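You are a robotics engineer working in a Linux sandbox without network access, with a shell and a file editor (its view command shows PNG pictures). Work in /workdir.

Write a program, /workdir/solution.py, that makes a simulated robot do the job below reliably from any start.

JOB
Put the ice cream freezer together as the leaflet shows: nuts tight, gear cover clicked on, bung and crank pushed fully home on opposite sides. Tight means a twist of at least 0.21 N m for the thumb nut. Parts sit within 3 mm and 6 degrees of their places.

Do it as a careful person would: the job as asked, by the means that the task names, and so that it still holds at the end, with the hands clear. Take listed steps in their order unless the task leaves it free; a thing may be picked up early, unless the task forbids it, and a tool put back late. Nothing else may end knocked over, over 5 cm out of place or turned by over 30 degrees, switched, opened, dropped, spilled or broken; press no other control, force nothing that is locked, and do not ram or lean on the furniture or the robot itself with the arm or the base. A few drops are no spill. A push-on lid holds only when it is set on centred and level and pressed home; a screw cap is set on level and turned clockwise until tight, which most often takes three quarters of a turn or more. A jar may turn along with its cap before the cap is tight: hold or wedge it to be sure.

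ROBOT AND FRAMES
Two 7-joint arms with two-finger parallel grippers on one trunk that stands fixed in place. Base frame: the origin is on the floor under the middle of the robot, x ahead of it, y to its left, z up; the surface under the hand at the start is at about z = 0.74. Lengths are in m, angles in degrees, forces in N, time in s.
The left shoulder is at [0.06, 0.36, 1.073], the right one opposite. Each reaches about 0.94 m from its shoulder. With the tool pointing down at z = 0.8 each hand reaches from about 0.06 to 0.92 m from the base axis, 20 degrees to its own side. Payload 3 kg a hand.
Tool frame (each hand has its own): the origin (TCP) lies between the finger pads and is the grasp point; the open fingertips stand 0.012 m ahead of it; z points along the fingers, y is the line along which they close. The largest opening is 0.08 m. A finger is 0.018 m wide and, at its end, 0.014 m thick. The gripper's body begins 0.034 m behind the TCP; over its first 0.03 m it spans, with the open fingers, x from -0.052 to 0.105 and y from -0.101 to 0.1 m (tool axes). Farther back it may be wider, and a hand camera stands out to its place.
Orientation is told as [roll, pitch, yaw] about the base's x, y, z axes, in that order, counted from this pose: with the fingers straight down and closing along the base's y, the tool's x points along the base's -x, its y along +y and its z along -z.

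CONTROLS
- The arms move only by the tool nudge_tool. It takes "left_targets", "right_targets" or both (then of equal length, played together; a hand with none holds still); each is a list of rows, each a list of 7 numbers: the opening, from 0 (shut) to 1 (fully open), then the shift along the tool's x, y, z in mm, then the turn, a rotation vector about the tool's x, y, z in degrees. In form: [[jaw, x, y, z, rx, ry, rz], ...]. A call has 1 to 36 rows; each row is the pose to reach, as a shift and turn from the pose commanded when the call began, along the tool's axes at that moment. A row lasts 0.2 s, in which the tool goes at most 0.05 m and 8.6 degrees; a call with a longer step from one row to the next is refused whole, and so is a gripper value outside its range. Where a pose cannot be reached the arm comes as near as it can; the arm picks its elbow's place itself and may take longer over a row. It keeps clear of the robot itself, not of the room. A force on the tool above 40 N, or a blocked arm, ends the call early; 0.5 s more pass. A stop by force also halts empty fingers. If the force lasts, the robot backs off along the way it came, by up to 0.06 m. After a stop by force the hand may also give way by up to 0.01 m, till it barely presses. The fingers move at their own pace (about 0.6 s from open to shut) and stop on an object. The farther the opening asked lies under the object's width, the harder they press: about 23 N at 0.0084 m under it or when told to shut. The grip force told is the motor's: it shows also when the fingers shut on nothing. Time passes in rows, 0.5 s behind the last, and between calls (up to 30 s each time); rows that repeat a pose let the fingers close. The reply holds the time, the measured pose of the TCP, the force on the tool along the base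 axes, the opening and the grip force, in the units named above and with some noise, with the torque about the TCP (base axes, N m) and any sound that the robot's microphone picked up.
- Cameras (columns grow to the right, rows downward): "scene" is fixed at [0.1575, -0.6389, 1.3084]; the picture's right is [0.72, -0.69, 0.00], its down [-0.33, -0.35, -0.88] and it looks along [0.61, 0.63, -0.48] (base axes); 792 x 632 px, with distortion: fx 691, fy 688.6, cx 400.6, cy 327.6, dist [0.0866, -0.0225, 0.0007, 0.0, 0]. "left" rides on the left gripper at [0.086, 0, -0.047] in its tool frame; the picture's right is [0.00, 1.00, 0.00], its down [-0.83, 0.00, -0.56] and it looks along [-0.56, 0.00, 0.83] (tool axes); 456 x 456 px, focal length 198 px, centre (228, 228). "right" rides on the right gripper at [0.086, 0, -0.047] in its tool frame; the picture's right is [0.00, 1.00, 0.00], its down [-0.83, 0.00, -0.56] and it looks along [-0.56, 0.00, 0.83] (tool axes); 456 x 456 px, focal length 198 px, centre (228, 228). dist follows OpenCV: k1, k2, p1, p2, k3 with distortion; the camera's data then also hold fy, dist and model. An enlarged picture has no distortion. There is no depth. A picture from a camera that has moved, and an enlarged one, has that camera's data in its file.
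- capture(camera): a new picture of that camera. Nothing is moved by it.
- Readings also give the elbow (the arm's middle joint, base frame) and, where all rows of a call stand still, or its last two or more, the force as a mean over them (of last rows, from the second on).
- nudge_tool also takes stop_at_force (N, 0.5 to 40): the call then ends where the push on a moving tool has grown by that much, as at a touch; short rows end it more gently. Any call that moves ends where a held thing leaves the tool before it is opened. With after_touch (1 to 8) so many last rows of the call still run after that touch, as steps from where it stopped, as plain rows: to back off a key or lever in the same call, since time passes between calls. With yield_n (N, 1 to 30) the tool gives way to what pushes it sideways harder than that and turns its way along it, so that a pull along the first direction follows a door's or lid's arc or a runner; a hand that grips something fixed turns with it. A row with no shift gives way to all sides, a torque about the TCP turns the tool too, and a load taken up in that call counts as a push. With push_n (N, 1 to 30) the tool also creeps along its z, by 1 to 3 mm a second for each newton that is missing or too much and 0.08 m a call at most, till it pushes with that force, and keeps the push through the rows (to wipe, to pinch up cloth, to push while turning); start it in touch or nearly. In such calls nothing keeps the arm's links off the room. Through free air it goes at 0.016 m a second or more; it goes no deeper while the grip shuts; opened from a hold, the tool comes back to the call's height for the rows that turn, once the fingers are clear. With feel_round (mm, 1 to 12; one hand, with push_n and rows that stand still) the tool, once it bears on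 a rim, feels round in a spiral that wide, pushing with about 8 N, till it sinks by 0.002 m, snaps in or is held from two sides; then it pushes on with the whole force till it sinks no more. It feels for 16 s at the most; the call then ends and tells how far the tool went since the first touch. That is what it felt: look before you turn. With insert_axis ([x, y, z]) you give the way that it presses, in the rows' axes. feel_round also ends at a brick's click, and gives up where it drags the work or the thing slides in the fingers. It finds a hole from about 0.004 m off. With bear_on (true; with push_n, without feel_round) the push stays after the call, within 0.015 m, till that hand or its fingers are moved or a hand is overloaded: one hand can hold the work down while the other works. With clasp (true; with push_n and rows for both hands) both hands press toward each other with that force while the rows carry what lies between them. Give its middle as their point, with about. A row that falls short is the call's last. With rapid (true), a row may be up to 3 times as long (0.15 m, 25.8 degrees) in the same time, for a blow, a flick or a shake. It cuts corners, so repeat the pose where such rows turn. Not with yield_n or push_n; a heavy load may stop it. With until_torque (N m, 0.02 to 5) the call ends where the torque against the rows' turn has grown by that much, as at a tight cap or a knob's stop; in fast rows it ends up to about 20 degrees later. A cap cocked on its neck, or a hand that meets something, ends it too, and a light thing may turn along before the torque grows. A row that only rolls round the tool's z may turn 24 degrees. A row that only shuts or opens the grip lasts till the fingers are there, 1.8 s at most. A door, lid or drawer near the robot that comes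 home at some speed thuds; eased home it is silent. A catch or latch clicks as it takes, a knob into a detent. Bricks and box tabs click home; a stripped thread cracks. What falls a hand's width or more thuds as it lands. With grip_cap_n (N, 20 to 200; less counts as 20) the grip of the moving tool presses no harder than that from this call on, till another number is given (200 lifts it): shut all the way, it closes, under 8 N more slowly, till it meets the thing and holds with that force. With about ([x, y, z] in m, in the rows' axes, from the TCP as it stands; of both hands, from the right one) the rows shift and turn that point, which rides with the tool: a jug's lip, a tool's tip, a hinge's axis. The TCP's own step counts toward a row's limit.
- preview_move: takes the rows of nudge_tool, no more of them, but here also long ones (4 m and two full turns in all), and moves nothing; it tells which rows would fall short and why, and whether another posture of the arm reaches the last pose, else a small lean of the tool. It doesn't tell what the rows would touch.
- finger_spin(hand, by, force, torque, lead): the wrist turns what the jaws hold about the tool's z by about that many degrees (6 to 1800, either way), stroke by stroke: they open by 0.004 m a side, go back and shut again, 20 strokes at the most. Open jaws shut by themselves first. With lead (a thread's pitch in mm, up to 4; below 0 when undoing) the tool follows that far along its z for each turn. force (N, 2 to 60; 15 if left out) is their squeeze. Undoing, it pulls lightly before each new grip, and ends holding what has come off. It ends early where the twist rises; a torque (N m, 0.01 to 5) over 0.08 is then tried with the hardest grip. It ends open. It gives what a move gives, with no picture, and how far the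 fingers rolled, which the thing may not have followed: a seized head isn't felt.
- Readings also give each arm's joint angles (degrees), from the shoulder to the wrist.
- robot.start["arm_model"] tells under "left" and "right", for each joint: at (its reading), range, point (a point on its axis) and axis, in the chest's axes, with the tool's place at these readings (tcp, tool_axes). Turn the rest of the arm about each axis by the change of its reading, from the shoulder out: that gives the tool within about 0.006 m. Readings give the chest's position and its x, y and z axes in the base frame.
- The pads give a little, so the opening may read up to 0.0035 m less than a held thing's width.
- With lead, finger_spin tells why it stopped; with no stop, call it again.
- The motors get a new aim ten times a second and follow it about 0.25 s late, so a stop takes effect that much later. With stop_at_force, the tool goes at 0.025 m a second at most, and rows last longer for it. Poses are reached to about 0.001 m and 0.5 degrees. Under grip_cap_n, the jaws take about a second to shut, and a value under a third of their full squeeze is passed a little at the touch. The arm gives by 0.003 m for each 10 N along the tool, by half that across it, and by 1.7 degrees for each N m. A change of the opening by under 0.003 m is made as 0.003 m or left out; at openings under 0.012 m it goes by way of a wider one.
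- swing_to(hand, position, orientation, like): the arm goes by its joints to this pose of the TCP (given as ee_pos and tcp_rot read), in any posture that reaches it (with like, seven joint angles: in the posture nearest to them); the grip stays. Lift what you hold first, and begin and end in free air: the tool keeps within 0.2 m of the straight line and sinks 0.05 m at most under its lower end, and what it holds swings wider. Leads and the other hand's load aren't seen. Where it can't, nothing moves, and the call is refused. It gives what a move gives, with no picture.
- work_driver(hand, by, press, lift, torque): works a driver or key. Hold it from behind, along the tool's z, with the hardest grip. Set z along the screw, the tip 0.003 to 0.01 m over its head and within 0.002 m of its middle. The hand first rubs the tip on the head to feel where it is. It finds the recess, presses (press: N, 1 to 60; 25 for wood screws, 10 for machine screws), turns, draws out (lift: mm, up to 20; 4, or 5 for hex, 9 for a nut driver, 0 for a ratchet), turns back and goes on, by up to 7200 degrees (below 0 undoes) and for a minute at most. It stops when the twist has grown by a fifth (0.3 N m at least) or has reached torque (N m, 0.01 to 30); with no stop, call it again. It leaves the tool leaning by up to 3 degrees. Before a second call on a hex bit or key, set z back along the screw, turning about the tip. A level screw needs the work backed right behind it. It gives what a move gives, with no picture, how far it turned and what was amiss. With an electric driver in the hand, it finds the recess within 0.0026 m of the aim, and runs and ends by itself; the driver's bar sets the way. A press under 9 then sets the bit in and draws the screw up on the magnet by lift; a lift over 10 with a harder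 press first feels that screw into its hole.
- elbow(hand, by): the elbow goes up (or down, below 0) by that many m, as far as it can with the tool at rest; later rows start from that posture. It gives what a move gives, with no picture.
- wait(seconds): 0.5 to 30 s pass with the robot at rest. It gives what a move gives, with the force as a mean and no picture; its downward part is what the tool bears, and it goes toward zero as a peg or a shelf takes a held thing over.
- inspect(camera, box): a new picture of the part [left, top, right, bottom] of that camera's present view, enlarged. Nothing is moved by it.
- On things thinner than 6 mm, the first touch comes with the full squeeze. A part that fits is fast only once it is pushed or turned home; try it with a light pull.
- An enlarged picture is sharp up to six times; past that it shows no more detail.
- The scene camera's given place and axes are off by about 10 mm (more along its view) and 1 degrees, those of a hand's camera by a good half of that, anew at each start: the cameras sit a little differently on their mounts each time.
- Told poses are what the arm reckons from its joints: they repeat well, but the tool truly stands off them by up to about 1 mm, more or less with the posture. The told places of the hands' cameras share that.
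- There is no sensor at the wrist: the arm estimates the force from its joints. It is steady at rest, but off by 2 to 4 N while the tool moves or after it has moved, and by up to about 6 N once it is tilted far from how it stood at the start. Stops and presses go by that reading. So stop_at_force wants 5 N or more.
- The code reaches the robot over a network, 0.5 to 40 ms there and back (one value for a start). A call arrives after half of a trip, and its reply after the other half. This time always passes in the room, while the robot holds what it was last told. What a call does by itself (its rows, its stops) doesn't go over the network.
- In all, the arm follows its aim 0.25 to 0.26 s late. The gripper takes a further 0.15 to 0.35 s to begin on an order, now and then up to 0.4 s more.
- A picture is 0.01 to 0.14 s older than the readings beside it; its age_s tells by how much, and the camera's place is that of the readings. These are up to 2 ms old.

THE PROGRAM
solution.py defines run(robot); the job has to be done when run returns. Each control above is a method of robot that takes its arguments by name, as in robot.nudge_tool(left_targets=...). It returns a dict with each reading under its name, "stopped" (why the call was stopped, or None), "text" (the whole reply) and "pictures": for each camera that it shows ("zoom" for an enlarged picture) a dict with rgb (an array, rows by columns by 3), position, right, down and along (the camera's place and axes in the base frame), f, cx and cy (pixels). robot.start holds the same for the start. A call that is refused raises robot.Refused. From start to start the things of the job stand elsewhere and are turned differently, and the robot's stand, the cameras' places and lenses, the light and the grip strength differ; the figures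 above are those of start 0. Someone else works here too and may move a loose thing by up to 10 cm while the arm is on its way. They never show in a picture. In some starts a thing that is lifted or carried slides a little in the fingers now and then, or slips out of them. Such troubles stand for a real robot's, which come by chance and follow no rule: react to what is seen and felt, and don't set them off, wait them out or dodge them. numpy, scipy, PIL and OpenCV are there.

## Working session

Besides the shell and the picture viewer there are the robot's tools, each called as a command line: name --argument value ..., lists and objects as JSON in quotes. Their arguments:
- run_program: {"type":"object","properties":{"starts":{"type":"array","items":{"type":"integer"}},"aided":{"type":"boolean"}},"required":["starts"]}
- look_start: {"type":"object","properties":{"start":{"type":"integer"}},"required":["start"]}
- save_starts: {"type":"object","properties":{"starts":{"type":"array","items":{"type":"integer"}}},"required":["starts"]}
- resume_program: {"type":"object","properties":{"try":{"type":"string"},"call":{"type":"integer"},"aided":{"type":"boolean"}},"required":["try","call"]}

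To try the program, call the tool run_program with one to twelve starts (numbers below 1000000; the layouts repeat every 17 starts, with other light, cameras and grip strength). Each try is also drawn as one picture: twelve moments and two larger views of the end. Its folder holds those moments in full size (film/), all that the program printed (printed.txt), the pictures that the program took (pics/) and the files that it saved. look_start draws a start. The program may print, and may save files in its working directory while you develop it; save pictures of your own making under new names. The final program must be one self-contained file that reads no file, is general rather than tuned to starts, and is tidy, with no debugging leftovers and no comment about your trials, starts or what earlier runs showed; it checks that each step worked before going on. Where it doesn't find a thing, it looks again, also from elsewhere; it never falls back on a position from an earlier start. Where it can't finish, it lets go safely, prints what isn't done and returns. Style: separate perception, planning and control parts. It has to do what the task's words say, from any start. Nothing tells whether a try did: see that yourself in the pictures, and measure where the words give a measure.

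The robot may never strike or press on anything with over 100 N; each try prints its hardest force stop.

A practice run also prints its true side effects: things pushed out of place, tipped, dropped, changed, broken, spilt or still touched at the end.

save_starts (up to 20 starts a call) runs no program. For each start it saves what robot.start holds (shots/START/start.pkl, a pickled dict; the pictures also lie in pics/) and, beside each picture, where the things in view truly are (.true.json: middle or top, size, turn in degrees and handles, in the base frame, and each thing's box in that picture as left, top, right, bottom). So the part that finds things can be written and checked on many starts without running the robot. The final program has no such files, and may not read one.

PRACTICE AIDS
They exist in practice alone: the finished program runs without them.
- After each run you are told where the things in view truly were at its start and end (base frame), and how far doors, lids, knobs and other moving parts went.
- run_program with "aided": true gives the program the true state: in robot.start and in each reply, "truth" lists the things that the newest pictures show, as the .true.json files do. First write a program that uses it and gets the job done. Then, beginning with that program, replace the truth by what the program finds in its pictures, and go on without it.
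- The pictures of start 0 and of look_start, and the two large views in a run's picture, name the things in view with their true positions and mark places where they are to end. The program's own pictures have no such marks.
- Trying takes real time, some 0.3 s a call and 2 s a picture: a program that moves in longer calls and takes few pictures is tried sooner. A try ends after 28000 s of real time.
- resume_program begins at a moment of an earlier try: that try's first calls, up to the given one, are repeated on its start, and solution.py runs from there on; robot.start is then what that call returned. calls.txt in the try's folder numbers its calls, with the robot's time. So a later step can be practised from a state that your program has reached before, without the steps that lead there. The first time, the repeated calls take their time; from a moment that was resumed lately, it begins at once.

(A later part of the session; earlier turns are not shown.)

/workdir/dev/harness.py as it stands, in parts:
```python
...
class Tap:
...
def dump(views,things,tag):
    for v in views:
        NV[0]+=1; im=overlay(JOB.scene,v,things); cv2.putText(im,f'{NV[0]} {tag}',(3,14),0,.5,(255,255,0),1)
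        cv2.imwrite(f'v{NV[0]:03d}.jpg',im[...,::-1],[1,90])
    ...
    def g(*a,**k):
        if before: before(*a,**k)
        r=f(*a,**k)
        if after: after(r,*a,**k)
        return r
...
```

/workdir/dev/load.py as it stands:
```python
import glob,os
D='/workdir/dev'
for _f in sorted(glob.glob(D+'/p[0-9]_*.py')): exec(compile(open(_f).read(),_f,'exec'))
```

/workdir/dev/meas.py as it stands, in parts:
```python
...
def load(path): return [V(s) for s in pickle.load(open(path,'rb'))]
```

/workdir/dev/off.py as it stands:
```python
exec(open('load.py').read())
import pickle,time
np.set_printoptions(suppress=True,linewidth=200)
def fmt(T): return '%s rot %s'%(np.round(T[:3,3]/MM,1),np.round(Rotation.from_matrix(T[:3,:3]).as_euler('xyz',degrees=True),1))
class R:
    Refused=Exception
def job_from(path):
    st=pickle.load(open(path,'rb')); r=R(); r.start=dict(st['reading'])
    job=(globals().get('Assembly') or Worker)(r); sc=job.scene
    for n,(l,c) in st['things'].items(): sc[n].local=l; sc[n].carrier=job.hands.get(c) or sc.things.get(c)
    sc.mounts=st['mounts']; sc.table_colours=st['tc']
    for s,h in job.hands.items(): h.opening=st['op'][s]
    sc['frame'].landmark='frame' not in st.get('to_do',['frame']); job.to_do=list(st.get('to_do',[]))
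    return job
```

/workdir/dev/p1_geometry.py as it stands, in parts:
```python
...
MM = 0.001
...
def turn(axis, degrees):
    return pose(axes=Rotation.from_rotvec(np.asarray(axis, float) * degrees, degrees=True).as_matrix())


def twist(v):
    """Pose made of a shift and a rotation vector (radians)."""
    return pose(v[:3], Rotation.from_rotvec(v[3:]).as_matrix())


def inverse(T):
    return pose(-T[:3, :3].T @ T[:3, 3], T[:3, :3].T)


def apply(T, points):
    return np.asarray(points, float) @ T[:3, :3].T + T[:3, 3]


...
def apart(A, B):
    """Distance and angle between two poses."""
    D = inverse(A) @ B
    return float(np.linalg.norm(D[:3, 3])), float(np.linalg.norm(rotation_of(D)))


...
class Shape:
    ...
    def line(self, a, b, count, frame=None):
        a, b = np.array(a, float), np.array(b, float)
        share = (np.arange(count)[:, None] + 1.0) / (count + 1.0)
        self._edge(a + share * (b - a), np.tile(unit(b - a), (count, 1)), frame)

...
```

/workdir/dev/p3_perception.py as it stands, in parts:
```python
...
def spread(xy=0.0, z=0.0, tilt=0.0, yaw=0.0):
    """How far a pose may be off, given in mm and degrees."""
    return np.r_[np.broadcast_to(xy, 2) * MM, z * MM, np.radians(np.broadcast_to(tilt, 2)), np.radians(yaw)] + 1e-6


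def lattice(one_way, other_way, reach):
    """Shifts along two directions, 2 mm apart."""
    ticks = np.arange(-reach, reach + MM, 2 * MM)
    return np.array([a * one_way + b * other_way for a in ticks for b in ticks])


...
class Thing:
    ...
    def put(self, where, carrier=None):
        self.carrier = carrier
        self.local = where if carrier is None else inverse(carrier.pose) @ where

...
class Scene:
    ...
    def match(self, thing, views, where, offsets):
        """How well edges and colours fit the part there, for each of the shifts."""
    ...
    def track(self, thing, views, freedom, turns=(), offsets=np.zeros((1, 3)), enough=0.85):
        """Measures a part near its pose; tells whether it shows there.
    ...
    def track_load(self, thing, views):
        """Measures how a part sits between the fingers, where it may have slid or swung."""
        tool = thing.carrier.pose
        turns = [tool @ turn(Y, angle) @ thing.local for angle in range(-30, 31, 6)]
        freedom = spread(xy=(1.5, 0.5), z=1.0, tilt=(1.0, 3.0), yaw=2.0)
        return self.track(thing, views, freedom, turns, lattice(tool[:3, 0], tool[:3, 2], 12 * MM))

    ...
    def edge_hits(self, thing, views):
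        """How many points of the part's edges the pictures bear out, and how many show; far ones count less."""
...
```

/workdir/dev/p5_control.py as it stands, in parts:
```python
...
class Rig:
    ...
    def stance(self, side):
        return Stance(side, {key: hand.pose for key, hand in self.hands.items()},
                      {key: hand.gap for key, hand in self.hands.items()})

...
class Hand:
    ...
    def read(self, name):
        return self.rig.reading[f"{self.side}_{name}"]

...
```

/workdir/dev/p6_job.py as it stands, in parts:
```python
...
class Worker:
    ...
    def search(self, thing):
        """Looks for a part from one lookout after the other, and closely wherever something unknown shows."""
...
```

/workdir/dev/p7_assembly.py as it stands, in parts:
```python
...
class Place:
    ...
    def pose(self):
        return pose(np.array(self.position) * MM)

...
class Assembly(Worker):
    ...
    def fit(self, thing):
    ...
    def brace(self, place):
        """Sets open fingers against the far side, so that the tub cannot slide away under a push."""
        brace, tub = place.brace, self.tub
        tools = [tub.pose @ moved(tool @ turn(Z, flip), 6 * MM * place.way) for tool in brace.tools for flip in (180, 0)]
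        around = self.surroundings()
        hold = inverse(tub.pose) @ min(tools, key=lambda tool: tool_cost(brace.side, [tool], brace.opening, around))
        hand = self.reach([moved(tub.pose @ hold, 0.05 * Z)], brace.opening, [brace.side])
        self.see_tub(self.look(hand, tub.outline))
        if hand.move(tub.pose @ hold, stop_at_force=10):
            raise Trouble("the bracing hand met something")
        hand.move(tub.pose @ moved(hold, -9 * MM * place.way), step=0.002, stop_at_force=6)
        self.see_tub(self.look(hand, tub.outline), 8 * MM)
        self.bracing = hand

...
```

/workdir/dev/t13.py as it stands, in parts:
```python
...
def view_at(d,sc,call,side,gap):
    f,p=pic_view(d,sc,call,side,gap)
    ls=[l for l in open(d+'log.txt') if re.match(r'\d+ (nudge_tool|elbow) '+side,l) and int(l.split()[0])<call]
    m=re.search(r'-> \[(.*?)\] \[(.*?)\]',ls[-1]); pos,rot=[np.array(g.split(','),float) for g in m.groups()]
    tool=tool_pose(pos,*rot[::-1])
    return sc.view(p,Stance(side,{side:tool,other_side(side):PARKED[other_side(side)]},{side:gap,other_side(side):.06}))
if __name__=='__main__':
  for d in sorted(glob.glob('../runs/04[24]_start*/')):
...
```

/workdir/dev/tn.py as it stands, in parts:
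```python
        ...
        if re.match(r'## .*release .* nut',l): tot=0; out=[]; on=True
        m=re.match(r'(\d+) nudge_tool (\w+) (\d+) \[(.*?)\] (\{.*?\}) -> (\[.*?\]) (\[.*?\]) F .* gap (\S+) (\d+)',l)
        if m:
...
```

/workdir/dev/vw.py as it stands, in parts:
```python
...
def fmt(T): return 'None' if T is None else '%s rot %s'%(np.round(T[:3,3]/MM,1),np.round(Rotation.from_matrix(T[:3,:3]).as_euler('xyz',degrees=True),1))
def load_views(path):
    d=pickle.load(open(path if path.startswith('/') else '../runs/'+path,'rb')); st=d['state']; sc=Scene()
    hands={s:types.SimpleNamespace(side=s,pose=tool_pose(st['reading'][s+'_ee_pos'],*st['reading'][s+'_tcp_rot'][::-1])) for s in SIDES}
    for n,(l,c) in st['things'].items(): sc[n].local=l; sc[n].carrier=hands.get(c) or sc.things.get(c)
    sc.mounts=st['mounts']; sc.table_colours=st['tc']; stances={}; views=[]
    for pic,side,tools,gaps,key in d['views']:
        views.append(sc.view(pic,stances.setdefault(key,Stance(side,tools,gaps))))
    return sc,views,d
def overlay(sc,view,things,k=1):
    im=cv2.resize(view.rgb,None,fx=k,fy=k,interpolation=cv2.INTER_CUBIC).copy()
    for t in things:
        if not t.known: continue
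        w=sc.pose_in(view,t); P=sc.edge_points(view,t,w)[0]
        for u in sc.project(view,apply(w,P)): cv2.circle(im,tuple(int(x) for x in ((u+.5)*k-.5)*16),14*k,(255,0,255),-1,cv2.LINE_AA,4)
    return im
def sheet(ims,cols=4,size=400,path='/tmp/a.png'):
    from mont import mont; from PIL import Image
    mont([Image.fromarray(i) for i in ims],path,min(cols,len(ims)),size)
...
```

```bash
cd /workdir/dev; export OMP_NUM_THREADS=1; cat > t18.py <<'E'
src=open('t13.py').read().split("if __name__")[0]; exec(src)
import types
exec(open('vw.py').read().split("def load_views")[1].join(['def load_views','']))
d='../runs/047_start101/'
job=job_from(d+'ck_crank_510.pkl'); sc=job.scene; t=sc['crank']
def P(p,r): return pose(np.array(p)*MM,Rotation.from_euler('xyz',r,degrees=True).as_matrix())
start=P((-7,-1,2.1),(-89.7,.3,.8))
ims=[]
for call in (532,535,539):
    v=[view_at(d,sc,c,'right',.0229) for c in (call,call+1)]
    hand=types.SimpleNamespace(side='right',pose=v[0].stance.tools['right'])
    t.carrier=hand; t.local=start
    res=[]
    rng=np.random.RandomState(0)
    for i in range(60):
        t.local=twist(rng.normal(0,1,6)*np.r_[3*MM,0,3*MM,np.radians([2,5,0])])@start
        sc.fit({t:spread(xy=(3,.5),z=3,tilt=(3,5),yaw=.5)},v,(4,3,2,1,.6),arm_spread=1e-6)
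        h,c=sc.edge_hits(t,v); res.append((h-.3*c,h/c,t.local))
    res.sort(key=lambda r:-r[0])
    for r in res[:3]: print(call,np.round(r[:2],2),fmt(r[2]))
    t.local=res[0][2]; ims.append(overlay(sc,v[1],[t]))
    t.local=start; print(' track',sc.track_load(t,v),fmt(t.local),np.round(sc.edge_hits(t,v),1))
sheet(ims,3,460)
E
python3 t18.py
```

```text
532 [72.6   0.83] [-7.7 -1.   1.5] rot [-92.1  -1.1   0.4]
532 [70.2   0.82] [-7.6 -1.   1.3] rot [-92.2  -1.1   0.3]
532 [69.9   0.81] [-7.6 -1.   1.3] rot [-92.2  -1.2   0.3]
 track True [-13.7  -2.    8.2] rot [-87.7   3.3   4.2] [100. 138.]
535 [73.9   0.88] [-7.5 -0.9  1.7] rot [-92.1  -1.    0.5]
535 [72.9   0.87] [-7.5 -1.   1.7] rot [-92.1  -1.    0.5]
535 [71.9   0.87] [-7.5 -1.   1.7] rot [-92.2  -1.    0.5]
 track True [-8.7 -0.8  3.3] rot [-90.7  -0.3   1.3] [ 92. 125.]
539 [76.8   0.92] [-8.  -1.   1.4] rot [-92.1  -0.9   0.7]
539 [75.5  0.9] [-7.9 -1.   1.4] rot [-92.1  -0.9   0.6]
539 [75.5  0.9] [-7.9 -1.1  1.4] rot [-92.1  -0.9   0.6]
 track True [-8.2 -0.9  2.7] rot [-91.9   1.9   0.6] [ 85. 123.]
```

View /tmp/a.png

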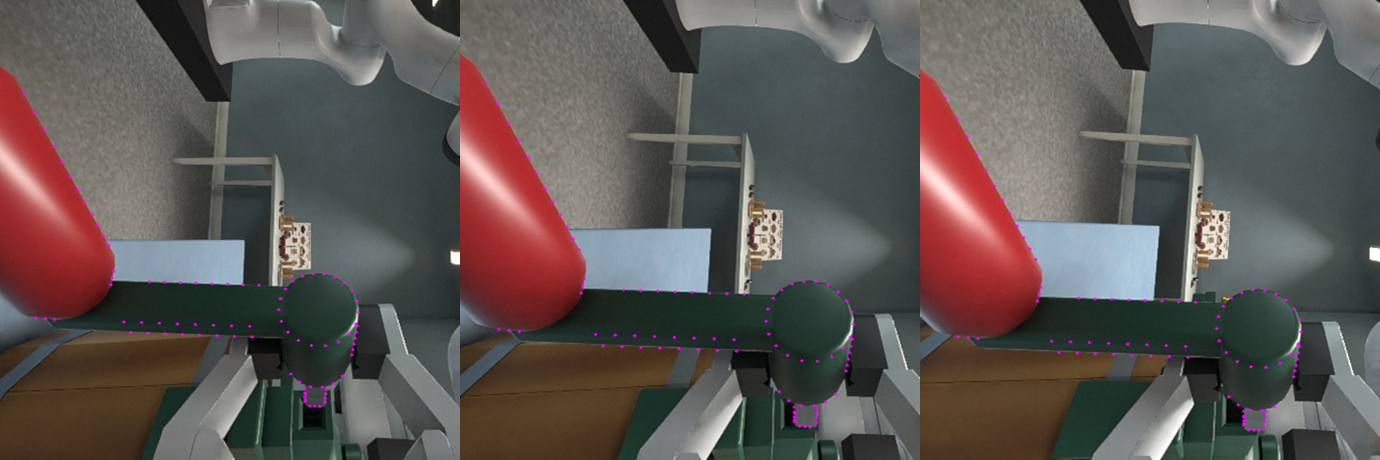

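```bash
cd /workdir/dev; export OMP_NUM_THREADS=1; cat > t19.py <<'E'
# in-hand tracking set: python3 t19.py part half -> /tmp/set_part_half.pkl with best-by-search poses
src=open('t13.py').read().split("if __name__")[0]; exec(src)
import types
def P(p,r): return pose(np.array(p)*MM,Rotation.from_euler('xyz',r,degrees=True).as_matrix())
def parse(l):
    m=re.search(r'\[([^\[\]]*)\] rot \[(.*?)\]',l); return P(*[np.array(g.split(),float) for g in m.groups()])
def cases(part,pat='../runs/04[457]_start*/'):
    for d in sorted(glob.glob(pat)):
        L=open(d+'log.txt').read().split('\n'); prev=None; tub=None; ck=None; last=None
        for l in L:
            if re.match(r'\d+ ',l): last=l
            if m:=re.match(r'## \[\d+\] checkpoint (\S+)',l): ck=m[1]
            if l.startswith('#  agree tub') and 'NO' not in l: tub=parse(l)
            if re.match(r'## \[\d+\] (grip|take_over)',l): prev=None
            if m:=re.match(r'#  agree '+part+r' \[.*?\] (NO)? ?(left|right)',l):
                T=parse(l)
                if prev is not None and 'stop_at_force' in last and last.split()[2]==m[2]:
                    yield dict(d=d,ck=ck,call=int(last.split()[0])+1,side=m[2],gap=float(re.search(r'gap (\S+)',last)[1]),prev=prev,got=T,tub=tub)
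                prev=T
def setup(c,part):
    job=job_from(c['d']+f"ck_{c['ck']}.pkl"); sc=job.scene; t=sc[part]
    if c['tub'] is not None: sc['tub'].put(c['tub'])
    v=[view_at(c['d'],sc,k,c['side'],c['gap']) for k in (c['call'],c['call']+1)]
    t.carrier=types.SimpleNamespace(side=c['side'],pose=v[0].stance.tools[c['side']]); t.local=c['prev']
    return sc,t,v
if __name__=='__main__':
    part,half=sys.argv[1],int(sys.argv[2]); out=[]
    for c in list(cases(part))[half::2]:
        sc,t,v=setup(c,part); rng=np.random.RandomState(0); res=[]
        for i in range(14):
            t.local=c['got'] if i==0 else twist(rng.normal(0,1,6)*np.r_[1.5*MM,0,1.5*MM,np.radians([2 if part=='crank' else .3,3,0])])@c['prev']
            sc.fit({t:spread(xy=(3,.5),z=3,tilt=(3 if part=='crank' else 1,5),yaw=.7)},v,(3,2,1,.6),arm_spread=1e-6)
            h,n=sc.edge_hits(t,v); res.append((h-.3*n,h/n,t.local))
        best=max(res,key=lambda r:r[0]); c['best']=best[2]; out.append(c)
        tip=np.array([-.038,0,0]) if part=='crank' else np.array([.018,0,.01])
        e=(inverse(c['best'])@np.r_[apply(c['got'],tip),1])[:3]-tip
        print(c['d'][-9:],c['call'],'%.2f'%best[1],fmt(best[2]),'tip err',np.round(e/MM,1),'ang %.1f'%apart(c['best'],c['got'])[1],flush=True)
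    pickle.dump(out,open(f'/tmp/set_{part}_{half}.pkl','wb'))
E
(timeout 570 python3 t19.py crank 0 > /tmp/c0.txt 2>&1 &); timeout 570 python3 t19.py crank 1 > /tmp/c1.txt 2>&1; sleep 5; sort /tmp/c0.txt /tmp/c1.txt | cut -c1-130
```

```text
_start69/ 462 0.82 [-7.5 -0.1  2.4] rot [-89.9  -0.    0. ] tip err [-0.  0. -0.] ang 0.1
_start69/ 466 0.81 [-7.5  0.1  2.4] rot [-90.   -0.3  -0.6] tip err [ 0.  0. -0.] ang 0.0
_start70/ 543 0.81 [-7.7 -1.3  2.2] rot [-89.9  -0.3  -0.1] tip err [-0.1 -0.1 -0.1] ang 0.5
_start70/ 547 0.82 [-8.2 -1.7  2.8] rot [-89.7   0.9   1.2] tip err [0.5 0.9 0.6] ang 0.9
_start71/ 490 0.82 [-8.1 -0.6  1.1] rot [-90.1   0.3   0.5] tip err [-0.  -0.1  0. ] ang 0.1
_start71/ 494 0.82 [-7.8 -1.   1.4] rot [-90.2   0.2   0.2] tip err [ 0.   0.  -0.1] ang 0.1
_start72/ 484 0.83 [-6.9 -0.2  2.1] rot [-90.    0.3  -0.2] tip err [-0.1 -0.1 -0. ] ang 0.1
_start72/ 488 0.78 [-7.1  0.3  2.4] rot [-89.9   0.4  -0.4] tip err [-0.   0.1 -0.1] ang 0.3
_start74/ 512 0.88 [-8.8 -0.2  2.4] rot [-89.5   0.4   0.2] tip err [-0.   0.1 -0. ] ang 0.2
_start74/ 516 0.84 [-9.3 -0.5  2.3] rot [-89.3   0.5   0.8] tip err [-0.  -0.1 -0. ] ang 0.2
_start75/ 571 0.81 [-7.3 -0.8  1.5] rot [-90.2   0.1  -0.2] tip err [-0.1 -0.1 -0. ] ang 0.0
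_start75/ 575 0.85 [-7.6 -0.8  1.7] rot [-90.3   0.1  -0.2] tip err [0. 0. 0.] ang 0.1
_start76/ 538 0.87 [-7.9 -0.3  3.2] rot [-90.3   1.6   0.6] tip err [0.8 1.6 0.7] ang 1.6
_start76/ 542 0.92 [-7.6 -0.4  2.8] rot [-90.2   0.4   0.1] tip err [ 0.1 -0.   0. ] ang 0.1
_start77/ 745 0.84 [-8.1  0.2  1.9] rot [-89.9   0.5  -0.1] tip err [-0.1  0.  -0. ] ang 0.1
_start77/ 749 0.83 [-8.1  0.3  1.8] rot [-90.    0.5  -0.3] tip err [0.  0.  0.1] ang 0.1
_start78/ 563 0.83 [-7.5  0.1  2.6] rot [-90.    0.   -0.3] tip err [ 0.  0. -0.] ang 0.1
_start78/ 567 0.75 [-8.8 -0.6  2.7] rot [-87.7  -3.7   1.4] tip err [ 1.2 -2.2  1.5] ang 5.0
_start79/ 536 0.82 [-5.8 -0.3  2.3] rot [-90.7   0.5  -0.4] tip err [-0.1 -0.  -0.1] ang 0.0
_start79/ 540 0.82 [-6.4 -0.8  2.8] rot [-90.5   0.8   0.3] tip err [-0.  -0.1 -0.1] ang 0.2
_start80/ 486 0.85 [-8.4 -0.6  2.9] rot [-89.9   0.5  -0.2] tip err [0.  0.1 0.1] ang 0.1
_start80/ 490 0.82 [-7.8 -0.9  2.7] rot [-90.1   0.4  -0.3] tip err [-0.1 -0.   0. ] ang 0.0
_start82/ 517 0.84 [-6.9 -0.6  3.6] rot [-89.6  -0.3  -0.2] tip err [ 0.  0. -0.] ang 0.1
_start82/ 521 0.80 [-6.8 -0.4  3.2] rot [-89.7  -0.4  -0.3] tip err [ 0.  -0.1 -0. ] ang 0.1
_start83/ 494 0.77 [-9.9 -1.2  2.9] rot [-87.4  -4.8   1.3] tip err [ 0.9 -3.5  1.1] ang 6.0
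_start83/ 498 0.82 [-9.2 -1.   3.2] rot [-90.    0.3   0.1] tip err [-0.  -0.   0.1] ang 0.1
_start84/ 481 0.78 [-7.4 -0.8  3. ] rot [-90.2   0.3  -0.3] tip err [-0. -0. -0.] ang 0.1
_start84/ 485 0.82 [-7.1 -0.9  2.8] rot [-90.1   0.2  -0.5] tip err [-0.  -0.1 -0. ] ang 0.1
_start85/ 554 0.85 [-7.6 -1.6  2.1] rot [-90.3   0.6   0.3] tip err [-0. -0. -0.] ang 0.1
_start85/ 558 0.84 [-7.3 -1.4  2.4] rot [-90.2   0.5   0.3] tip err [ 0.   0.1 -0. ] ang 0.0
_start86/ 535 0.84 [-8.7 -0.1  1.7] rot [-89.9   0.2   0. ] tip err [-0. -0. -0.] ang 0.1
_start86/ 539 0.83 [-8.5 -0.6  1.9] rot [-90.    0.4   0.3] tip err [-0.  0. -0.] ang 0.1
_start87/ 537 0.83 [-8.4 -0.7  1.7] rot [-90.2   0.2   0.3] tip err [-0.1 -0.  -0. ] ang 0.1
_start87/ 541 0.80 [-8.9 -1.   1.8] rot [-89.9   0.3   0.6] tip err [ 0.  -0.1  0. ] ang 0.1
_start88/ 551 0.82 [-8.2 -0.8  2.1] rot [-89.9   0.5   0.6] tip err [ 0. -0. -0.] ang 0.0
_start88/ 555 0.85 [-7.8 -0.4  2.3] rot [-90.    0.3   0.5] tip err [-0.  -0.   0.1] ang 0.1
_start89/ 546 0.80 [-7.9 -0.4  3.3] rot [-90.1   0.2  -0.2] tip err [ 0.1  0.  -0. ] ang 0.1
_start89/ 550 0.81 [-7.4 -0.6  3. ] rot [-90.4   0.2  -0.5] tip err [-0.1 -0.1  0.1] ang 0.0
_start91/ 560 0.84 [-8.5 -0.7  1.8] rot [-89.8   0.4  -0.1] tip err [-0.1 -0.  -0. ] ang 0.1
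_start91/ 564 0.86 [-8.6 -1.1  1.9] rot [-89.7   0.6   0.2] tip err [ 0.  -0.1  0. ] ang 0.1
_start92/ 516 0.84 [-8.  -1.3  2.3] rot [-90.4   0.2   0.3] tip err [ 0.  -0.   0.1] ang 0.1
_start92/ 520 0.86 [-7.9 -1.4  2.5] rot [-90.7   0.2   0. ] tip err [-0. -0.  0.] ang 0.0
_start93/ 627 0.83 [-8.2 -0.4  1.4] rot [-90.2   0.5  -0.4] tip err [-0.1  0.  -0. ] ang 0.1
_start93/ 631 0.81 [-8.8 -0.1  1.4] rot [-90.1   0.4  -0.4] tip err [ 0.1 -0.   0. ] ang 0.0
_start94/ 589 0.84 [-8.2 -0.6  3. ] rot [-90.2   0.1  -0.7] tip err [ 0.1 -0.   0.1] ang 0.1
_start94/ 593 0.84 [-8.  -0.3  3.5] rot [-90.   -0.1  -0.7] tip err [-0.  0. -0.] ang 0.1
_start95/ 657 0.83 [-7.4 -0.9  1.8] rot [-90.    0.3   0.4] tip err [-0.1 -0.1  0. ] ang 0.1
_start95/ 661 0.80 [-7.3 -0.7  1.5] rot [-90.1   0.   -0.1] tip err [ 0.  -0.   0.1] ang 0.1
_start96/ 795 0.88 [-7.6 -1.2 -0.2] rot [-90.4   0.4   0.3] tip err [-0.1  0.  -0. ] ang 0.2
_start96/ 799 0.87 [-7.3 -1.1 -0.4] rot [-90.5   0.3   0.3] tip err [-0. -0. -0.] ang 0.1
_start98/ 492 0.84 [-7.3 -1.   2.3] rot [-90.1   0.2  -0.1] tip err [-0.  0. -0.] ang 0.1
_start98/ 496 0.86 [-7.5 -1.1  2.5] rot [-90.    0.1   0. ] tip err [-0.  -0.1 -0. ] ang 0.1
_start99/ 532 0.83 [-6.9 -1.2  1.5] rot [-90.2   0.2  -0.1] tip err [ 0.  -0.   0.1] ang 0.1
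_start99/ 536 0.83 [-7.2 -0.7  1.8] rot [-90.2   0.2  -0.2] tip err [ 0.   0.  -0.1] ang 0.1
start100/ 504 0.82 [-7.3 -1.3  1.8] rot [-90.6   0.6  -0.3] tip err [ 0.  -0.1  0.1] ang 0.1
start100/ 508 0.80 [-7.7 -1.4  2. ] rot [-90.4   0.4  -0. ] tip err [ 0. -0.  0.] ang 0.1
start101/ 532 0.81 [-7.6 -1.   1.3] rot [-92.3  -1.2   0.2] tip err [-5.8 -9.7 -4.3] ang 7.7
start101/ 535 0.84 [-11.9  -2.2   6. ] rot [-89.4   3.7   5.4] tip err [-1.5 -2.3 -0.7] ang 1.7
start101/ 539 0.81 [-13.1  -2.8   7. ] rot [-88.8   5.3   6.9] tip err [-0.2 -0.1  0.1] ang 0.3
start101/ 662 0.89 [-8.2 -0.8  1.2] rot [-90.3   0.1   0.4] tip err [0.1 0.1 0.2] ang 0.3
start101/ 666 0.91 [-8.3 -1.2  1.3] rot [-90.1   0.3   0.9] tip err [0.  0.  0.1] ang 0.1
start102/ 482 0.84 [-8.2 -0.2  2.4] rot [-90.1  -0.2  -0.9] tip err [ 0.  -0.1 -0. ] ang 0.1
start102/ 486 0.81 [-8.1 -0.3  2.5] rot [-90.1  -0.5  -1.3] tip err [-0.  0.  0.] ang 0.2
start103/ 488 0.71 [-7.5 -1.5  2.4] rot [-87.7  -3.5   0.4] tip err [ 0.1 -0.2  0.1] ang 0.6
start103/ 491 0.65 [-11.5  -1.7   2.3] rot [-84.   -7.1   0.6] tip err [ 4.  -2.   0.4] ang 5.5
start103/ 495 0.66 [-7.4 -2.1  1.9] rot [-85.6  -6.7   0.9] tip err [-0.  -2.7  1. ] ang 3.7
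start104/ 583 0.87 [-8.1 -0.4  2.6] rot [-90.4   0.4  -0.6] tip err [-0. -0.  0.] ang 0.1
start104/ 587 0.84 [-8.  -0.5  2.4] rot [-90.1   0.2  -0.2] tip err [-0. -0. -0.] ang 0.1
```

```bash
cd /workdir/dev; export OMP_NUM_THREADS=1; cat > t20.py <<'E'
import sys; args=sys.argv[1:]
src=open('t19.py').read().split("if __name__")[0]; exec(src)
C=sorted(sum((pickle.load(open(f'/tmp/set_crank_{h}.pkl','rb')) for h in (0,1)),[]),key=lambda c:(c['d'],c['call']))
want=args[1].split(',')
C=[c for c in C if want==['all'] or c['d'][:-1].split('start')[1] in want]
V=args[0]
base=crank_shape
def dense():
    s=base()
    for j in (4,-4):
        s.line((-38,j,-4),(-38,j,4),7); s.line((-38,-4,j),(-38,4,j),7)
        for k in (4,-4): s.line((-38,j,k),(-20,j,k),8)
    return s
if 'd' in V: crank_shape=dense
def track_load(self,thing,views):
    tool=thing.carrier.pose
    turns=[tool@turn(Y,a)@thing.local for a in range(-30,31,6)]
    if 'h' in V: turns+=[tool@turn(X,a)@thing.local for a in (-6,-3,3,6)]
    freedom=spread(xy=(1.5,.5),z=1.0,tilt=(2.0 if 'r' in V else 1.0,3.0),yaw=.7 if 'y' in V else 2.0)
    return self.track(thing,views,freedom,turns,lattice(tool[:3,0],tool[:3,2],12*MM))
cur=None; last=None
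for c in C:
    if last is None or c['d']!=last['d'] or c['call']-last['call']>12: cur=c['prev']; first=cur
    last=c; c=dict(c,prev=cur); sc,t,v=setup(c,'crank'); ok=track_load(sc,t,v); cur=t.local
    tip=np.array([-.038,0,0]); h,n=sc.edge_hits(t,v)
    print(V,c['d'][-9:],c['call'],ok,'%.2f'%(h/n),fmt(cur),'tip',np.round((apply(cur,tip)-apply(first,tip))/MM,1),flush=True)
E
(for v in 0 d dy; do python3 t20.py $v 101,103,78,83,76; done > /tmp/c0.txt 2>&1 &); for v in y dyr dyh; do python3 t20.py $v 101,103,78,83,76; done > /tmp/c1.txt 2>&1; sleep 15; cat /tmp/c0.txt /tmp/c1.txt | cut -c1-130
```

```text
Traceback (most recent call last):
  File "/workdir/dev/t20.py", line 2, in <module>
    src=open('t19.py').read().split("if __name__")[0]; exec(src)
                                                       ~~~~^^^^^
  File "<string>", line 2
    src=open('t13.py').read().split("
                                    ^
SyntaxError: unterminated string literal (detected at line 2)
Traceback (most recent call last):
  File "/workdir/dev/t20.py", line 2, in <module>
    src=open('t19.py').read().split("if __name__")[0]; exec(src)
                                                       ~~~~^^^^^
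  File "<string>", line 2
    src=open('t13.py').read().split("
                                    ^
SyntaxError: unterminated string literal (detected at line 2)
Traceback (most recent call last):
  File "/workdir/dev/t20.py", line 2, in <module>
    src=open('t19.py').read().split("if __name__")[0]; exec(src)
                                                       ~~~~^^^^^
  File "<string>", line 2
    src=open('t13.py').read().split("
                                    ^
SyntaxError: unterminated string literal (detected at line 2)
Traceback (most recent call last):
  File "/workdir/dev/t20.py", line 2, in <module>
    src=open('t19.py').read().split("if __name__")[0]; exec(src)
                                                       ~~~~^^^^^
  File "<string>", line 2
    src=open('t13.py').read().split("
                                    ^
SyntaxError: unterminated string literal (detected at line 2)
Traceback (most recent call last):
  File "/workdir/dev/t20.py", line 2, in <module>
    src=open('t19.py').read().split("if __name__")[0]; exec(src)
                                                       ~~~~^^^^^
  File "<string>", line 2
    src=open('t13.py').read().split("
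                                    ^
SyntaxError: unterminated string literal (detected at line 2)
Traceback (most recent call last):
  File "/workdir/dev/t20.py", line 2, in <module>
    src=open('t19.py').read().split("if __name__")[0]; exec(src)
                                                       ~~~~^^^^^
  File "<string>", line 2
    src=open('t13.py').read().split("
                                    ^
SyntaxError: unterminated string literal (detected at line 2)
```

```bash
cd /workdir/dev; export OMP_NUM_THREADS=1; sed -i "2s/.*/src=open('t19.py').read().rsplit('if __name__',1)[0]; exec(src)/" t20.py
(for v in 0 d dy; do python3 t20.py $v 101,103,78,83,76; done > /tmp/c0.txt 2>&1 &); for v in y dyr dyh; do python3 t20.py $v 101,103,78,83,76; done > /tmp/c1.txt 2>&1; sleep 15; cat /tmp/c0.txt /tmp/c1.txt | cut -c1-130
```

```text
0 _start76/ 538 True 0.88 [-7.2 -0.2  2.5] rot [-90.5   0.3  -0.3] tip [ 0.3 -0.5 -1. ]
0 _start76/ 542 True 0.91 [-7.5 -0.4  2.8] rot [-90.3   0.4   0.1] tip [-0.  -0.9 -0.7]
0 _start78/ 563 True 0.83 [-7.5  0.1  2.6] rot [-90.    0.   -0.3] tip [ 0.3 -0.5 -0. ]
0 _start78/ 567 True 0.77 [-7.7 -0.4  2.5] rot [-90.2   0.1  -0.5] tip [ 0.1 -0.8 -0.1]
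0 _start83/ 494 True 0.78 [-9.2 -1.1  3.2] rot [-90.1   0.3  -0.1] tip [-0.2 -0.3 -0.4]
0 _start83/ 498 True 0.81 [-9.2 -1.   3.2] rot [-90.    0.3   0.1] tip [-0.2 -0.4 -0.5]
0 start101/ 532 True 0.72 [-13.7  -2.    8.2] rot [-87.7   3.3   4.2] tip [-6.5 -3.3  8.1]
0 start101/ 535 True 0.77 [-13.3  -2.6   8.1] rot [-87.9   4.3   6.1] tip [-6.  -5.   8.6]
0 start101/ 539 True 0.81 [-13.4  -2.8   7.3] rot [-88.4   5.1   6.9] tip [-6.  -5.8  8.4]
0 start101/ 662 True 0.88 [-8.1 -0.8  1.2] rot [-90.3   0.    0.2] tip [-0.2 -0.2 -0.9]
0 start101/ 666 True 0.91 [-8.3 -1.2  1.3] rot [-90.1   0.2   0.8] tip [-0.4 -1.1 -0.7]
0 start103/ 488 True 0.73 [-7.5 -1.5  2.4] rot [-87.9  -3.3   0.3] tip [ 0.  -0.8 -2.2]
0 start103/ 491 True 0.56 [-7.6 -1.7  2.4] rot [-88.   -3.4   0.3] tip [-0.1 -1.  -2.2]
0 start103/ 495 True 0.67 [-7.7 -1.7  2.6] rot [-87.4  -3.6   0.3] tip [-0.2 -1.  -2.2]
d _start76/ 538 True 0.89 [-7.2 -0.2  2.4] rot [-90.5   0.3  -0.3] tip [ 0.3 -0.5 -1.1]
d _start76/ 542 True 0.81 [-8.1 -0.6  3.1] rot [-89.5   0.1   1.2] tip [-0.6 -1.9 -0.5]
d _start78/ 563 True 0.86 [-7.5  0.1  2.6] rot [-90.    0.   -0.3] tip [ 0.3 -0.4 -0. ]
d _start78/ 567 True 0.77 [-8.5 -0.8  3. ] rot [-89.1  -0.2   1.1] tip [-0.7 -2.3  0.2]
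d _start83/ 494 True 0.81 [-9.1 -1.1  3.2] rot [-90.1   0.2  -0.2] tip [-0.2 -0.2 -0.5]
d _start83/ 498 True 0.79 [-9.4 -1.2  3.3] rot [-89.7   0.2   0.6] tip [-0.4 -0.8 -0.4]
d start101/ 532 True 0.71 [-5.  -1.2  0.6] rot [-89.3  -1.3   0.2] tip [ 2.   0.2 -2.6]
d start101/ 535 True 0.66 [-4.3 -1.3  0.6] rot [-89.5  -0.7  -0.1] tip [ 2.7  0.3 -2.2]
d start101/ 539 True 0.66 [-3.6 -1.4 -0.2] rot [-90.4  -0.6   0.1] tip [ 3.4  0.  -2.9]
d start101/ 662 True 0.90 [-8.2 -0.9  1.3] rot [-90.2   0.1   0.5] tip [-0.3 -0.5 -0.8]
d start101/ 666 True 0.85 [-8.3 -1.3  1.2] rot [-90.1   0.2   0.9] tip [-0.4 -1.3 -0.8]
d start103/ 488 True 0.78 [-7.5 -1.5  2.4] rot [-87.9  -3.2   0.5] tip [-0.  -1.  -2.2]
d start103/ 491 True 0.66 [-7.6 -1.6  2.5] rot [-87.9  -3.4   0.5] tip [-0.2 -1.1 -2.2]
d start103/ 495 True 0.72 [-7.5 -1.7  2.6] rot [-87.5  -3.4   0.4] tip [ 0.  -1.1 -2.1]
dy _start76/ 538 True 0.89 [-7.2 -0.2  2.4] rot [-90.5   0.3  -0.3] tip [ 0.3 -0.5 -1.1]
dy _start76/ 542 True 0.84 [-8.  -0.7  2.9] rot [-89.9   0.3   0.9] tip [-0.5 -1.8 -0.6]
dy _start78/ 563 True 0.86 [-7.5  0.1  2.6] rot [-90.    0.   -0.3] tip [ 0.3 -0.5 -0. ]
dy _start78/ 567 True 0.77 [-8.5 -0.8  2.9] rot [-89.3  -0.2   1. ] tip [-0.6 -2.2  0.2]
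dy _start83/ 494 True 0.81 [-9.2 -1.1  3.2] rot [-90.1   0.2  -0.1] tip [-0.2 -0.2 -0.5]
dy _start83/ 498 True 0.79 [-9.4 -1.2  3.2] rot [-89.8   0.2   0.5] tip [-0.4 -0.8 -0.5]
dy start101/ 532 True 0.70 [-5.1 -1.2  0.6] rot [-89.3  -1.2   0.2] tip [ 2.   0.2 -2.6]
dy start101/ 535 True 0.65 [-4.3 -1.3  0.6] rot [-89.5  -0.7  -0.1] tip [ 2.7  0.3 -2.2]
dy start101/ 539 True 0.69 [-3.7 -1.4 -0.2] rot [-90.5  -0.6   0.1] tip [ 3.3  0.  -2.8]
dy start101/ 662 True 0.90 [-8.2 -0.9  1.3] rot [-90.2   0.1   0.5] tip [-0.3 -0.5 -0.8]
dy start101/ 666 True 0.85 [-8.3 -1.3  1.2] rot [-90.1   0.2   0.9] tip [-0.4 -1.3 -0.8]
dy start103/ 488 True 0.77 [-7.5 -1.5  2.4] rot [-88.   -3.2   0.4] tip [-0.  -1.  -2.2]
dy start103/ 491 True 0.65 [-7.6 -1.6  2.4] rot [-88.   -3.4   0.5] tip [-0.1 -1.1 -2.2]
dy start103/ 495 True 0.72 [-7.5 -1.7  2.6] rot [-87.5  -3.4   0.3] tip [-0.  -1.1 -2.1]
y _start76/ 538 True 0.88 [-7.2 -0.2  2.5] rot [-90.5   0.3  -0.3] tip [ 0.3 -0.5 -1. ]
y _start76/ 542 True 0.91 [-7.4 -0.4  2.7] rot [-90.4   0.4  -0.1] tip [ 0.1 -0.8 -0.7]
y _start78/ 563 True 0.83 [-7.5  0.1  2.6] rot [-90.    0.   -0.3] tip [ 0.3 -0.5 -0. ]
y _start78/ 567 True 0.77 [-7.7 -0.4  2.5] rot [-90.2   0.1  -0.5] tip [ 0.1 -0.8 -0.1]
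y _start83/ 494 True 0.78 [-9.2 -1.1  3.2] rot [-90.    0.3  -0.1] tip [-0.2 -0.3 -0.4]
y _start83/ 498 True 0.82 [-9.2 -1.   3.2] rot [-90.    0.3   0.1] tip [-0.2 -0.3 -0.5]
y start101/ 532 True 0.63 [-6.6 -1.1  2. ] rot [-89.7   2.1   0.5] tip [0.5 0.  1.1]
y start101/ 535 True 0.87 [-7.5 -0.9  1.7] rot [-92.1  -1.1   0.5] tip [-0.5  0.3 -1.3]
y start101/ 539 True 0.88 [-7.8 -1.1  1.3] rot [-92.3  -1.    0.4] tip [-0.8  0.2 -1.6]
y start101/ 662 True 0.88 [-8.1 -0.8  1.2] rot [-90.3   0.    0.2] tip [-0.2 -0.2 -0.9]
y start101/ 666 True 0.90 [-8.2 -1.2  1.2] rot [-90.1   0.2   0.7] tip [-0.3 -1.  -0.8]
y start103/ 488 True 0.72 [-7.4 -1.5  2.4] rot [-87.9  -3.3   0.2] tip [ 0.  -0.8 -2.2]
y start103/ 491 True 0.56 [-7.6 -1.7  2.4] rot [-88.   -3.4   0.3] tip [-0.1 -1.  -2.2]
y start103/ 495 True 0.66 [-8.1 -1.7  2.8] rot [-87.5  -3.7   0.2] tip [-0.6 -1.  -2.1]
dyr _start76/ 538 True 0.88 [-7.2 -0.2  2.4] rot [-90.5   0.3  -0.3] tip [ 0.3 -0.5 -1.1]
dyr _start76/ 542 True 0.83 [-8.  -0.7  3. ] rot [-89.7   0.2   1. ] tip [-0.5 -1.8 -0.5]
dyr _start78/ 563 True 0.86 [-7.5  0.1  2.6] rot [-90.    0.   -0.3] tip [ 0.3 -0.5 -0. ]
dyr _start78/ 567 True 0.77 [-8.5 -0.8  2.9] rot [-89.2  -0.2   1. ] tip [-0.6 -2.2  0.2]
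dyr _start83/ 494 True 0.81 [-9.1 -1.1  3.2] rot [-90.1   0.2  -0.1] tip [-0.1 -0.2 -0.5]
dyr _start83/ 498 True 0.79 [-9.4 -1.2  3.3] rot [-89.8   0.2   0.5] tip [-0.4 -0.8 -0.5]
dyr start101/ 532 True 0.70 [-5.1 -1.2  0.6] rot [-89.4  -1.2   0.2] tip [ 1.9  0.2 -2.6]
dyr start101/ 535 True 0.65 [-4.3 -1.3  0.6] rot [-89.5  -0.7  -0.1] tip [ 2.7  0.3 -2.2]
dyr start101/ 539 True 0.70 [-3.6 -1.5 -0.2] rot [-90.6  -0.5   0. ] tip [ 3.4  0.  -2.9]
dyr start101/ 662 True 0.90 [-8.2 -0.9  1.3] rot [-90.2   0.1   0.5] tip [-0.3 -0.5 -0.8]
dyr start101/ 666 True 0.85 [-8.3 -1.3  1.2] rot [-90.1   0.1   0.9] tip [-0.4 -1.3 -0.8]
dyr start103/ 488 True 0.79 [-7.5 -1.5  2.4] rot [-87.7  -3.3   0.5] tip [-0.1 -1.  -2.2]
dyr start103/ 491 True 0.65 [-7.6 -1.6  2.5] rot [-87.9  -3.4   0.5] tip [-0.2 -1.1 -2.2]
dyr start103/ 495 True 0.75 [-7.8 -1.7  2.7] rot [-87.5  -3.5   0.3] tip [-0.4 -1.1 -2. ]
dyh _start76/ 538 True 0.89 [-7.2 -0.2  2.4] rot [-90.5   0.3  -0.3] tip [ 0.3 -0.5 -1.1]
dyh _start76/ 542 True 0.84 [-8.  -0.7  2.9] rot [-89.9   0.3   0.9] tip [-0.5 -1.8 -0.6]
dyh _start78/ 563 True 0.86 [-7.5  0.1  2.6] rot [-90.    0.   -0.3] tip [ 0.3 -0.5 -0. ]
dyh _start78/ 567 True 0.77 [-8.5 -0.8  2.9] rot [-89.3  -0.2   1. ] tip [-0.6 -2.2  0.2]
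dyh _start83/ 494 True 0.81 [-9.2 -1.1  3.2] rot [-90.1   0.2  -0.1] tip [-0.2 -0.2 -0.5]
dyh _start83/ 498 True 0.79 [-9.4 -1.2  3.2] rot [-89.8   0.2   0.5] tip [-0.4 -0.8 -0.5]
dyh start101/ 532 True 0.70 [-5.1 -1.2  0.6] rot [-89.3  -1.2   0.2] tip [ 2.   0.2 -2.6]
dyh start101/ 535 True 0.87 [-7.4 -0.9  1.7] rot [-92.2  -1.1   0.3] tip [-0.4  0.4 -1.3]
dyh start101/ 539 True 0.89 [-7.8 -1.1  1.3] rot [-92.3  -1.    0.4] tip [-0.8  0.2 -1.6]
dyh start101/ 662 True 0.90 [-8.2 -0.9  1.3] rot [-90.2   0.1   0.5] tip [-0.3 -0.5 -0.8]
dyh start101/ 666 True 0.85 [-8.3 -1.3  1.2] rot [-90.1   0.2   0.9] tip [-0.4 -1.3 -0.8]
dyh start103/ 488 True 0.84 [-6.8 -1.3  2.1] rot [-95.4  -3.3   0. ] tip [ 0.6 -0.5 -2.5]
dyh start103/ 491 True 0.86 [-7.  -1.5  2.1] rot [-95.4  -3.3  -0.1] tip [ 0.5 -0.6 -2.5]
dyh start103/ 495 True 0.87 [-7.  -1.5  2.4] rot [-95.3  -3.4  -0.1] tip [ 0.5 -0.6 -2.3]
```

```bash
cd /workdir/dev; export OMP_NUM_THREADS=1; sed -i "s/for a in (-6,-3,3,6)\]/for a in (-8,-5,-2.5,2.5,5,8)]/" t20.py
(python3 t20.py yh all > /tmp/c0.txt 2>&1 &); python3 t20.py yhr all > /tmp/c1.txt 2>&1; sleep 10; python3 - <<'E'
import re,numpy as np
for f in('/tmp/c0.txt','/tmp/c1.txt'):
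    L=open(f).read().strip().split('\n'); print(len(L),np.mean([float(l.split()[4]) for l in L]))
    for l in L:
        r=np.array(re.search(r'rot \[(.*?)\]',l)[1].split(),float); tip=np.array(re.search(r'tip \[(.*?)\]',l)[1].split(),float)
        if abs(r-(-90,.2,0)).max()>1 or abs(tip).max()>1.3 or 'False' in l: print(l)
E
```

```text
68 0.8250000000000001
yh _start70/ 547 True 0.79 [-7.8 -1.5  2.2] rot [-90.    0.3   0.5] tip [ 0.6 -1.4  0.3]
yh _start71/ 490 True 0.82 [-8.1 -0.6  1.1] rot [-90.    0.3   0.6] tip [ 0.2  0.1 -1.6]
yh _start71/ 494 True 0.82 [-7.8 -1.   1.4] rot [-90.2   0.2   0.3] tip [ 0.5 -0.1 -1.4]
yh _start72/ 484 True 0.84 [-7.  -0.2  2.2] rot [-89.9   0.3  -0.1] tip [ 0.4 -0.3 -1.4]
yh _start77/ 745 True 0.82 [-8.2  0.1  1.9] rot [-90.    0.5  -0.2] tip [ 0.1 -0.2 -1.4]
yh _start77/ 749 True 0.83 [-8.2  0.3  1.8] rot [-90.    0.4  -0.3] tip [ 0.1  0.1 -1.5]
yh _start79/ 540 True 0.82 [-6.3 -0.8  2.7] rot [-90.5   0.8   0.3] tip [-0.2 -1.8 -0.1]
yh _start86/ 535 True 0.82 [-8.7 -0.2  1.7] rot [-89.9   0.2  -0. ] tip [-0.6  1.  -1.6]
yh _start86/ 539 True 0.82 [-8.5 -0.7  1.9] rot [-90.    0.3   0.2] tip [-0.4  0.4 -1.4]
yh _start91/ 560 True 0.83 [-8.6 -0.7  1.8] rot [-89.8   0.4  -0.1] tip [-0.2  0.1 -1.4]
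yh start100/ 508 True 0.79 [-7.7 -1.4  2. ] rot [-90.4   0.4  -0.1] tip [ 0.  -1.4 -0.9]
yh start101/ 532 True 0.63 [-6.6 -1.1  2. ] rot [-89.7   2.1   0.5] tip [0.5 0.  1.1]
yh start101/ 535 True 0.86 [-7.5 -1.   1.8] rot [-92.1  -1.    0.4] tip [-0.5  0.3 -1.2]
yh start101/ 539 True 0.88 [-7.8 -1.1  1.3] rot [-92.3  -1.    0.4] tip [-0.8  0.2 -1.6]
yh start102/ 482 True 0.83 [-8.2 -0.2  2.5] rot [-90.   -0.1  -0.8] tip [-0.  -0.4 -1.5]
yh start102/ 486 True 0.82 [-8.1 -0.3  2.5] rot [-90.1  -0.5  -1.2] tip [ 0.1 -0.2 -1.7]
yh start103/ 488 True 0.82 [-7.1 -1.4  2.3] rot [-95.3  -3.2   0.2] tip [ 0.4 -0.7 -2.3]
yh start103/ 491 True 0.82 [-7.1 -1.5  2.2] rot [-95.3  -3.4   0.1] tip [ 0.3 -0.8 -2.5]
yh start103/ 495 True 0.83 [-7.1 -1.6  2.4] rot [-95.2  -3.4  -0. ] tip [ 0.4 -0.7 -2.3]
yh _start95/ 661 True 0.80 [-7.4 -0.7  1.5] rot [-90.   0.  -0.] tip [ 0.1 -0.2 -1.5]
yh _start96/ 795 True 0.86 [-7.8 -1.4 -0.1] rot [-90.3   0.3   0.5] tip [-0.4 -0.4 -1.6]
yh _start96/ 799 True 0.87 [-7.3 -1.2 -0.3] rot [-90.4   0.3   0.3] tip [ 0.1 -0.1 -1.8]
68 0.8248529411764708
yhr _start70/ 547 True 0.78 [-7.7 -1.5  2.2] rot [-90.    0.3   0.5] tip [ 0.6 -1.4  0.3]
yhr _start71/ 490 True 0.82 [-8.1 -0.6  1.1] rot [-90.    0.3   0.6] tip [ 0.2  0.1 -1.7]
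yhr _start71/ 494 True 0.82 [-7.8 -1.   1.4] rot [-90.2   0.2   0.3] tip [ 0.5 -0.1 -1.4]
yhr _start72/ 484 True 0.84 [-7.  -0.2  2.2] rot [-89.9   0.3  -0.1] tip [ 0.4 -0.3 -1.4]
yhr _start77/ 745 True 0.82 [-8.2  0.1  1.9] rot [-90.    0.5  -0.2] tip [ 0.1 -0.2 -1.4]
yhr _start77/ 749 True 0.83 [-8.1  0.4  1.8] rot [-90.    0.4  -0.3] tip [ 0.2  0.2 -1.6]
yhr _start79/ 540 True 0.82 [-6.3 -0.8  2.7] rot [-90.5   0.8   0.3] tip [-0.2 -1.8 -0.1]
yhr _start86/ 535 True 0.82 [-8.7 -0.2  1.7] rot [-90.    0.2  -0. ] tip [-0.6  1.  -1.6]
yhr _start86/ 539 True 0.82 [-8.5 -0.7  1.9] rot [-90.    0.3   0.2] tip [-0.4  0.4 -1.4]
yhr _start91/ 560 True 0.82 [-8.6 -0.7  1.8] rot [-89.8   0.4  -0.1] tip [-0.2  0.1 -1.4]
yhr start100/ 508 True 0.79 [-7.7 -1.4  2. ] rot [-90.4   0.4  -0.1] tip [ 0.  -1.4 -0.9]
yhr start101/ 532 True 0.63 [-6.6 -1.1  2. ] rot [-89.7   2.1   0.5] tip [0.5 0.  1.1]
yhr start101/ 535 True 0.86 [-7.5 -1.   1.8] rot [-92.1  -1.    0.4] tip [-0.5  0.3 -1.2]
yhr start101/ 539 True 0.88 [-7.8 -1.1  1.3] rot [-92.3  -1.    0.4] tip [-0.8  0.2 -1.6]
yhr start102/ 482 True 0.83 [-8.2 -0.2  2.5] rot [-90.   -0.2  -0.8] tip [-0.  -0.4 -1.5]
yhr start102/ 486 True 0.82 [-8.1 -0.3  2.5] rot [-90.1  -0.4  -1.2] tip [ 0.1 -0.2 -1.7]
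yhr start103/ 488 True 0.82 [-7.1 -1.4  2.2] rot [-95.3  -3.2   0.2] tip [ 0.4 -0.7 -2.3]
yhr start103/ 491 True 0.82 [-7.1 -1.5  2.2] rot [-95.3  -3.4   0.1] tip [ 0.3 -0.8 -2.5]
yhr start103/ 495 True 0.83 [-7.1 -1.6  2.4] rot [-95.2  -3.4  -0. ] tip [ 0.4 -0.7 -2.3]
yhr _start95/ 661 True 0.80 [-7.4 -0.7  1.5] rot [-90.   0.  -0.] tip [ 0.1 -0.2 -1.5]
yhr _start96/ 795 True 0.86 [-7.8 -1.4 -0.1] rot [-90.3   0.3   0.5] tip [-0.4 -0.4 -1.6]
yhr _start96/ 799 True 0.87 [-7.3 -1.2 -0.3] rot [-90.4   0.3   0.3] tip [ 0.1 -0.1 -1.8]
```

```bash
cd /workdir/dev; export OMP_NUM_THREADS=1; cat > t21.py <<'E'
import sys; args=sys.argv[1:]
src=open('t19.py').read().rsplit('if __name__',1)[0]; exec(src)
def track_load(self,thing,views,V):
    tool=thing.carrier.pose
    turns=[tool@turn(Y,a)@thing.local for a in range(-30,31,6)]
    if 'h' in V: turns+=[tool@turn(X,a)@thing.local for a in (-8,-5,-2.5,2.5,5,8)]
    freedom=spread(xy=(1.5,.5),z=1.0,tilt=(1.0,3.0),yaw=.7 if 'y' in V else 2.0)
    return self.track(thing,views,freedom,turns,lattice(tool[:3,0],tool[:3,2],12*MM))
for part in args:
  n_=0
  for c in cases(part,'../runs/04[57]_start*/'):
    try: sc,t,v=setup(c,part)
    except Exception as e: continue
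    out=[]; n_+=1
    for V in ('0','yh'):
        t.local=c['prev']; ok=track_load(sc,t,v,V); h,n=sc.edge_hits(t,v); out.append((ok,h/(n+1e-9),t.local))
    d,a=apart(out[0][2],out[1][2])
    if d>.4*MM or a>.8 or out[0][0]!=out[1][0]: print(part,c['d'][-9:],c['call'],*['%s %.2f %s'%(o[0],o[1],fmt(o[2])) for o in out],flush=True)
  print(part,n_,'cases',flush=True)
E
(timeout 570 python3 t21.py bung gear lid 'first nut' > /tmp/c0.txt 2>&1 &); timeout 570 python3 t21.py frame cover dasher can > /tmp/c1.txt 2>&1; sleep 8; cat /tmp/c0.txt /tmp/c1.txt | cut -c1-170
```

```text
bung start103/ 91 True 0.95 [ 1.1 -0.7 21.3] rot [179.4 -36.9   0.2] True 0.89 [-0.3 -0.9 21.5] rot [179.9 -39.3   0.2]
bung _start96/ 71 True 0.99 [ 1.5 -0.8 20.9] rot [-178.5  -34.5   -1.1] True 0.98 [ 1.6 -0.7 20.9] rot [-179.1  -34.5   -1.4]
bung _start96/ 225 True 0.94 [-1.6 -0.4 24.6] rot [179.3 -41.7   0. ] True 0.96 [-1.3 -0.4 24.4] rot [179.3 -41.5  -0.1]
bung _start96/ 391 True 0.97 [ 1.4 -1.2 21.4] rot [-178.3  -35.6   -0.9] True 0.99 [ 1.5 -1.  21.4] rot [-178.9  -35.4   -1.4]
bung 63 cases
gear _start82/ 452 True 0.97 [ 0.   0.9 24.9] rot [-176.8   -0.    90. ] True 0.85 [-0.9  0.8 23.5] rot [178.7  -0.4  90.2]
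gear 23 cases
lid 22 cases
first nut 44 cases
frame 44 cases
cover 21 cases
dasher 24 cases
can 22 cases
```

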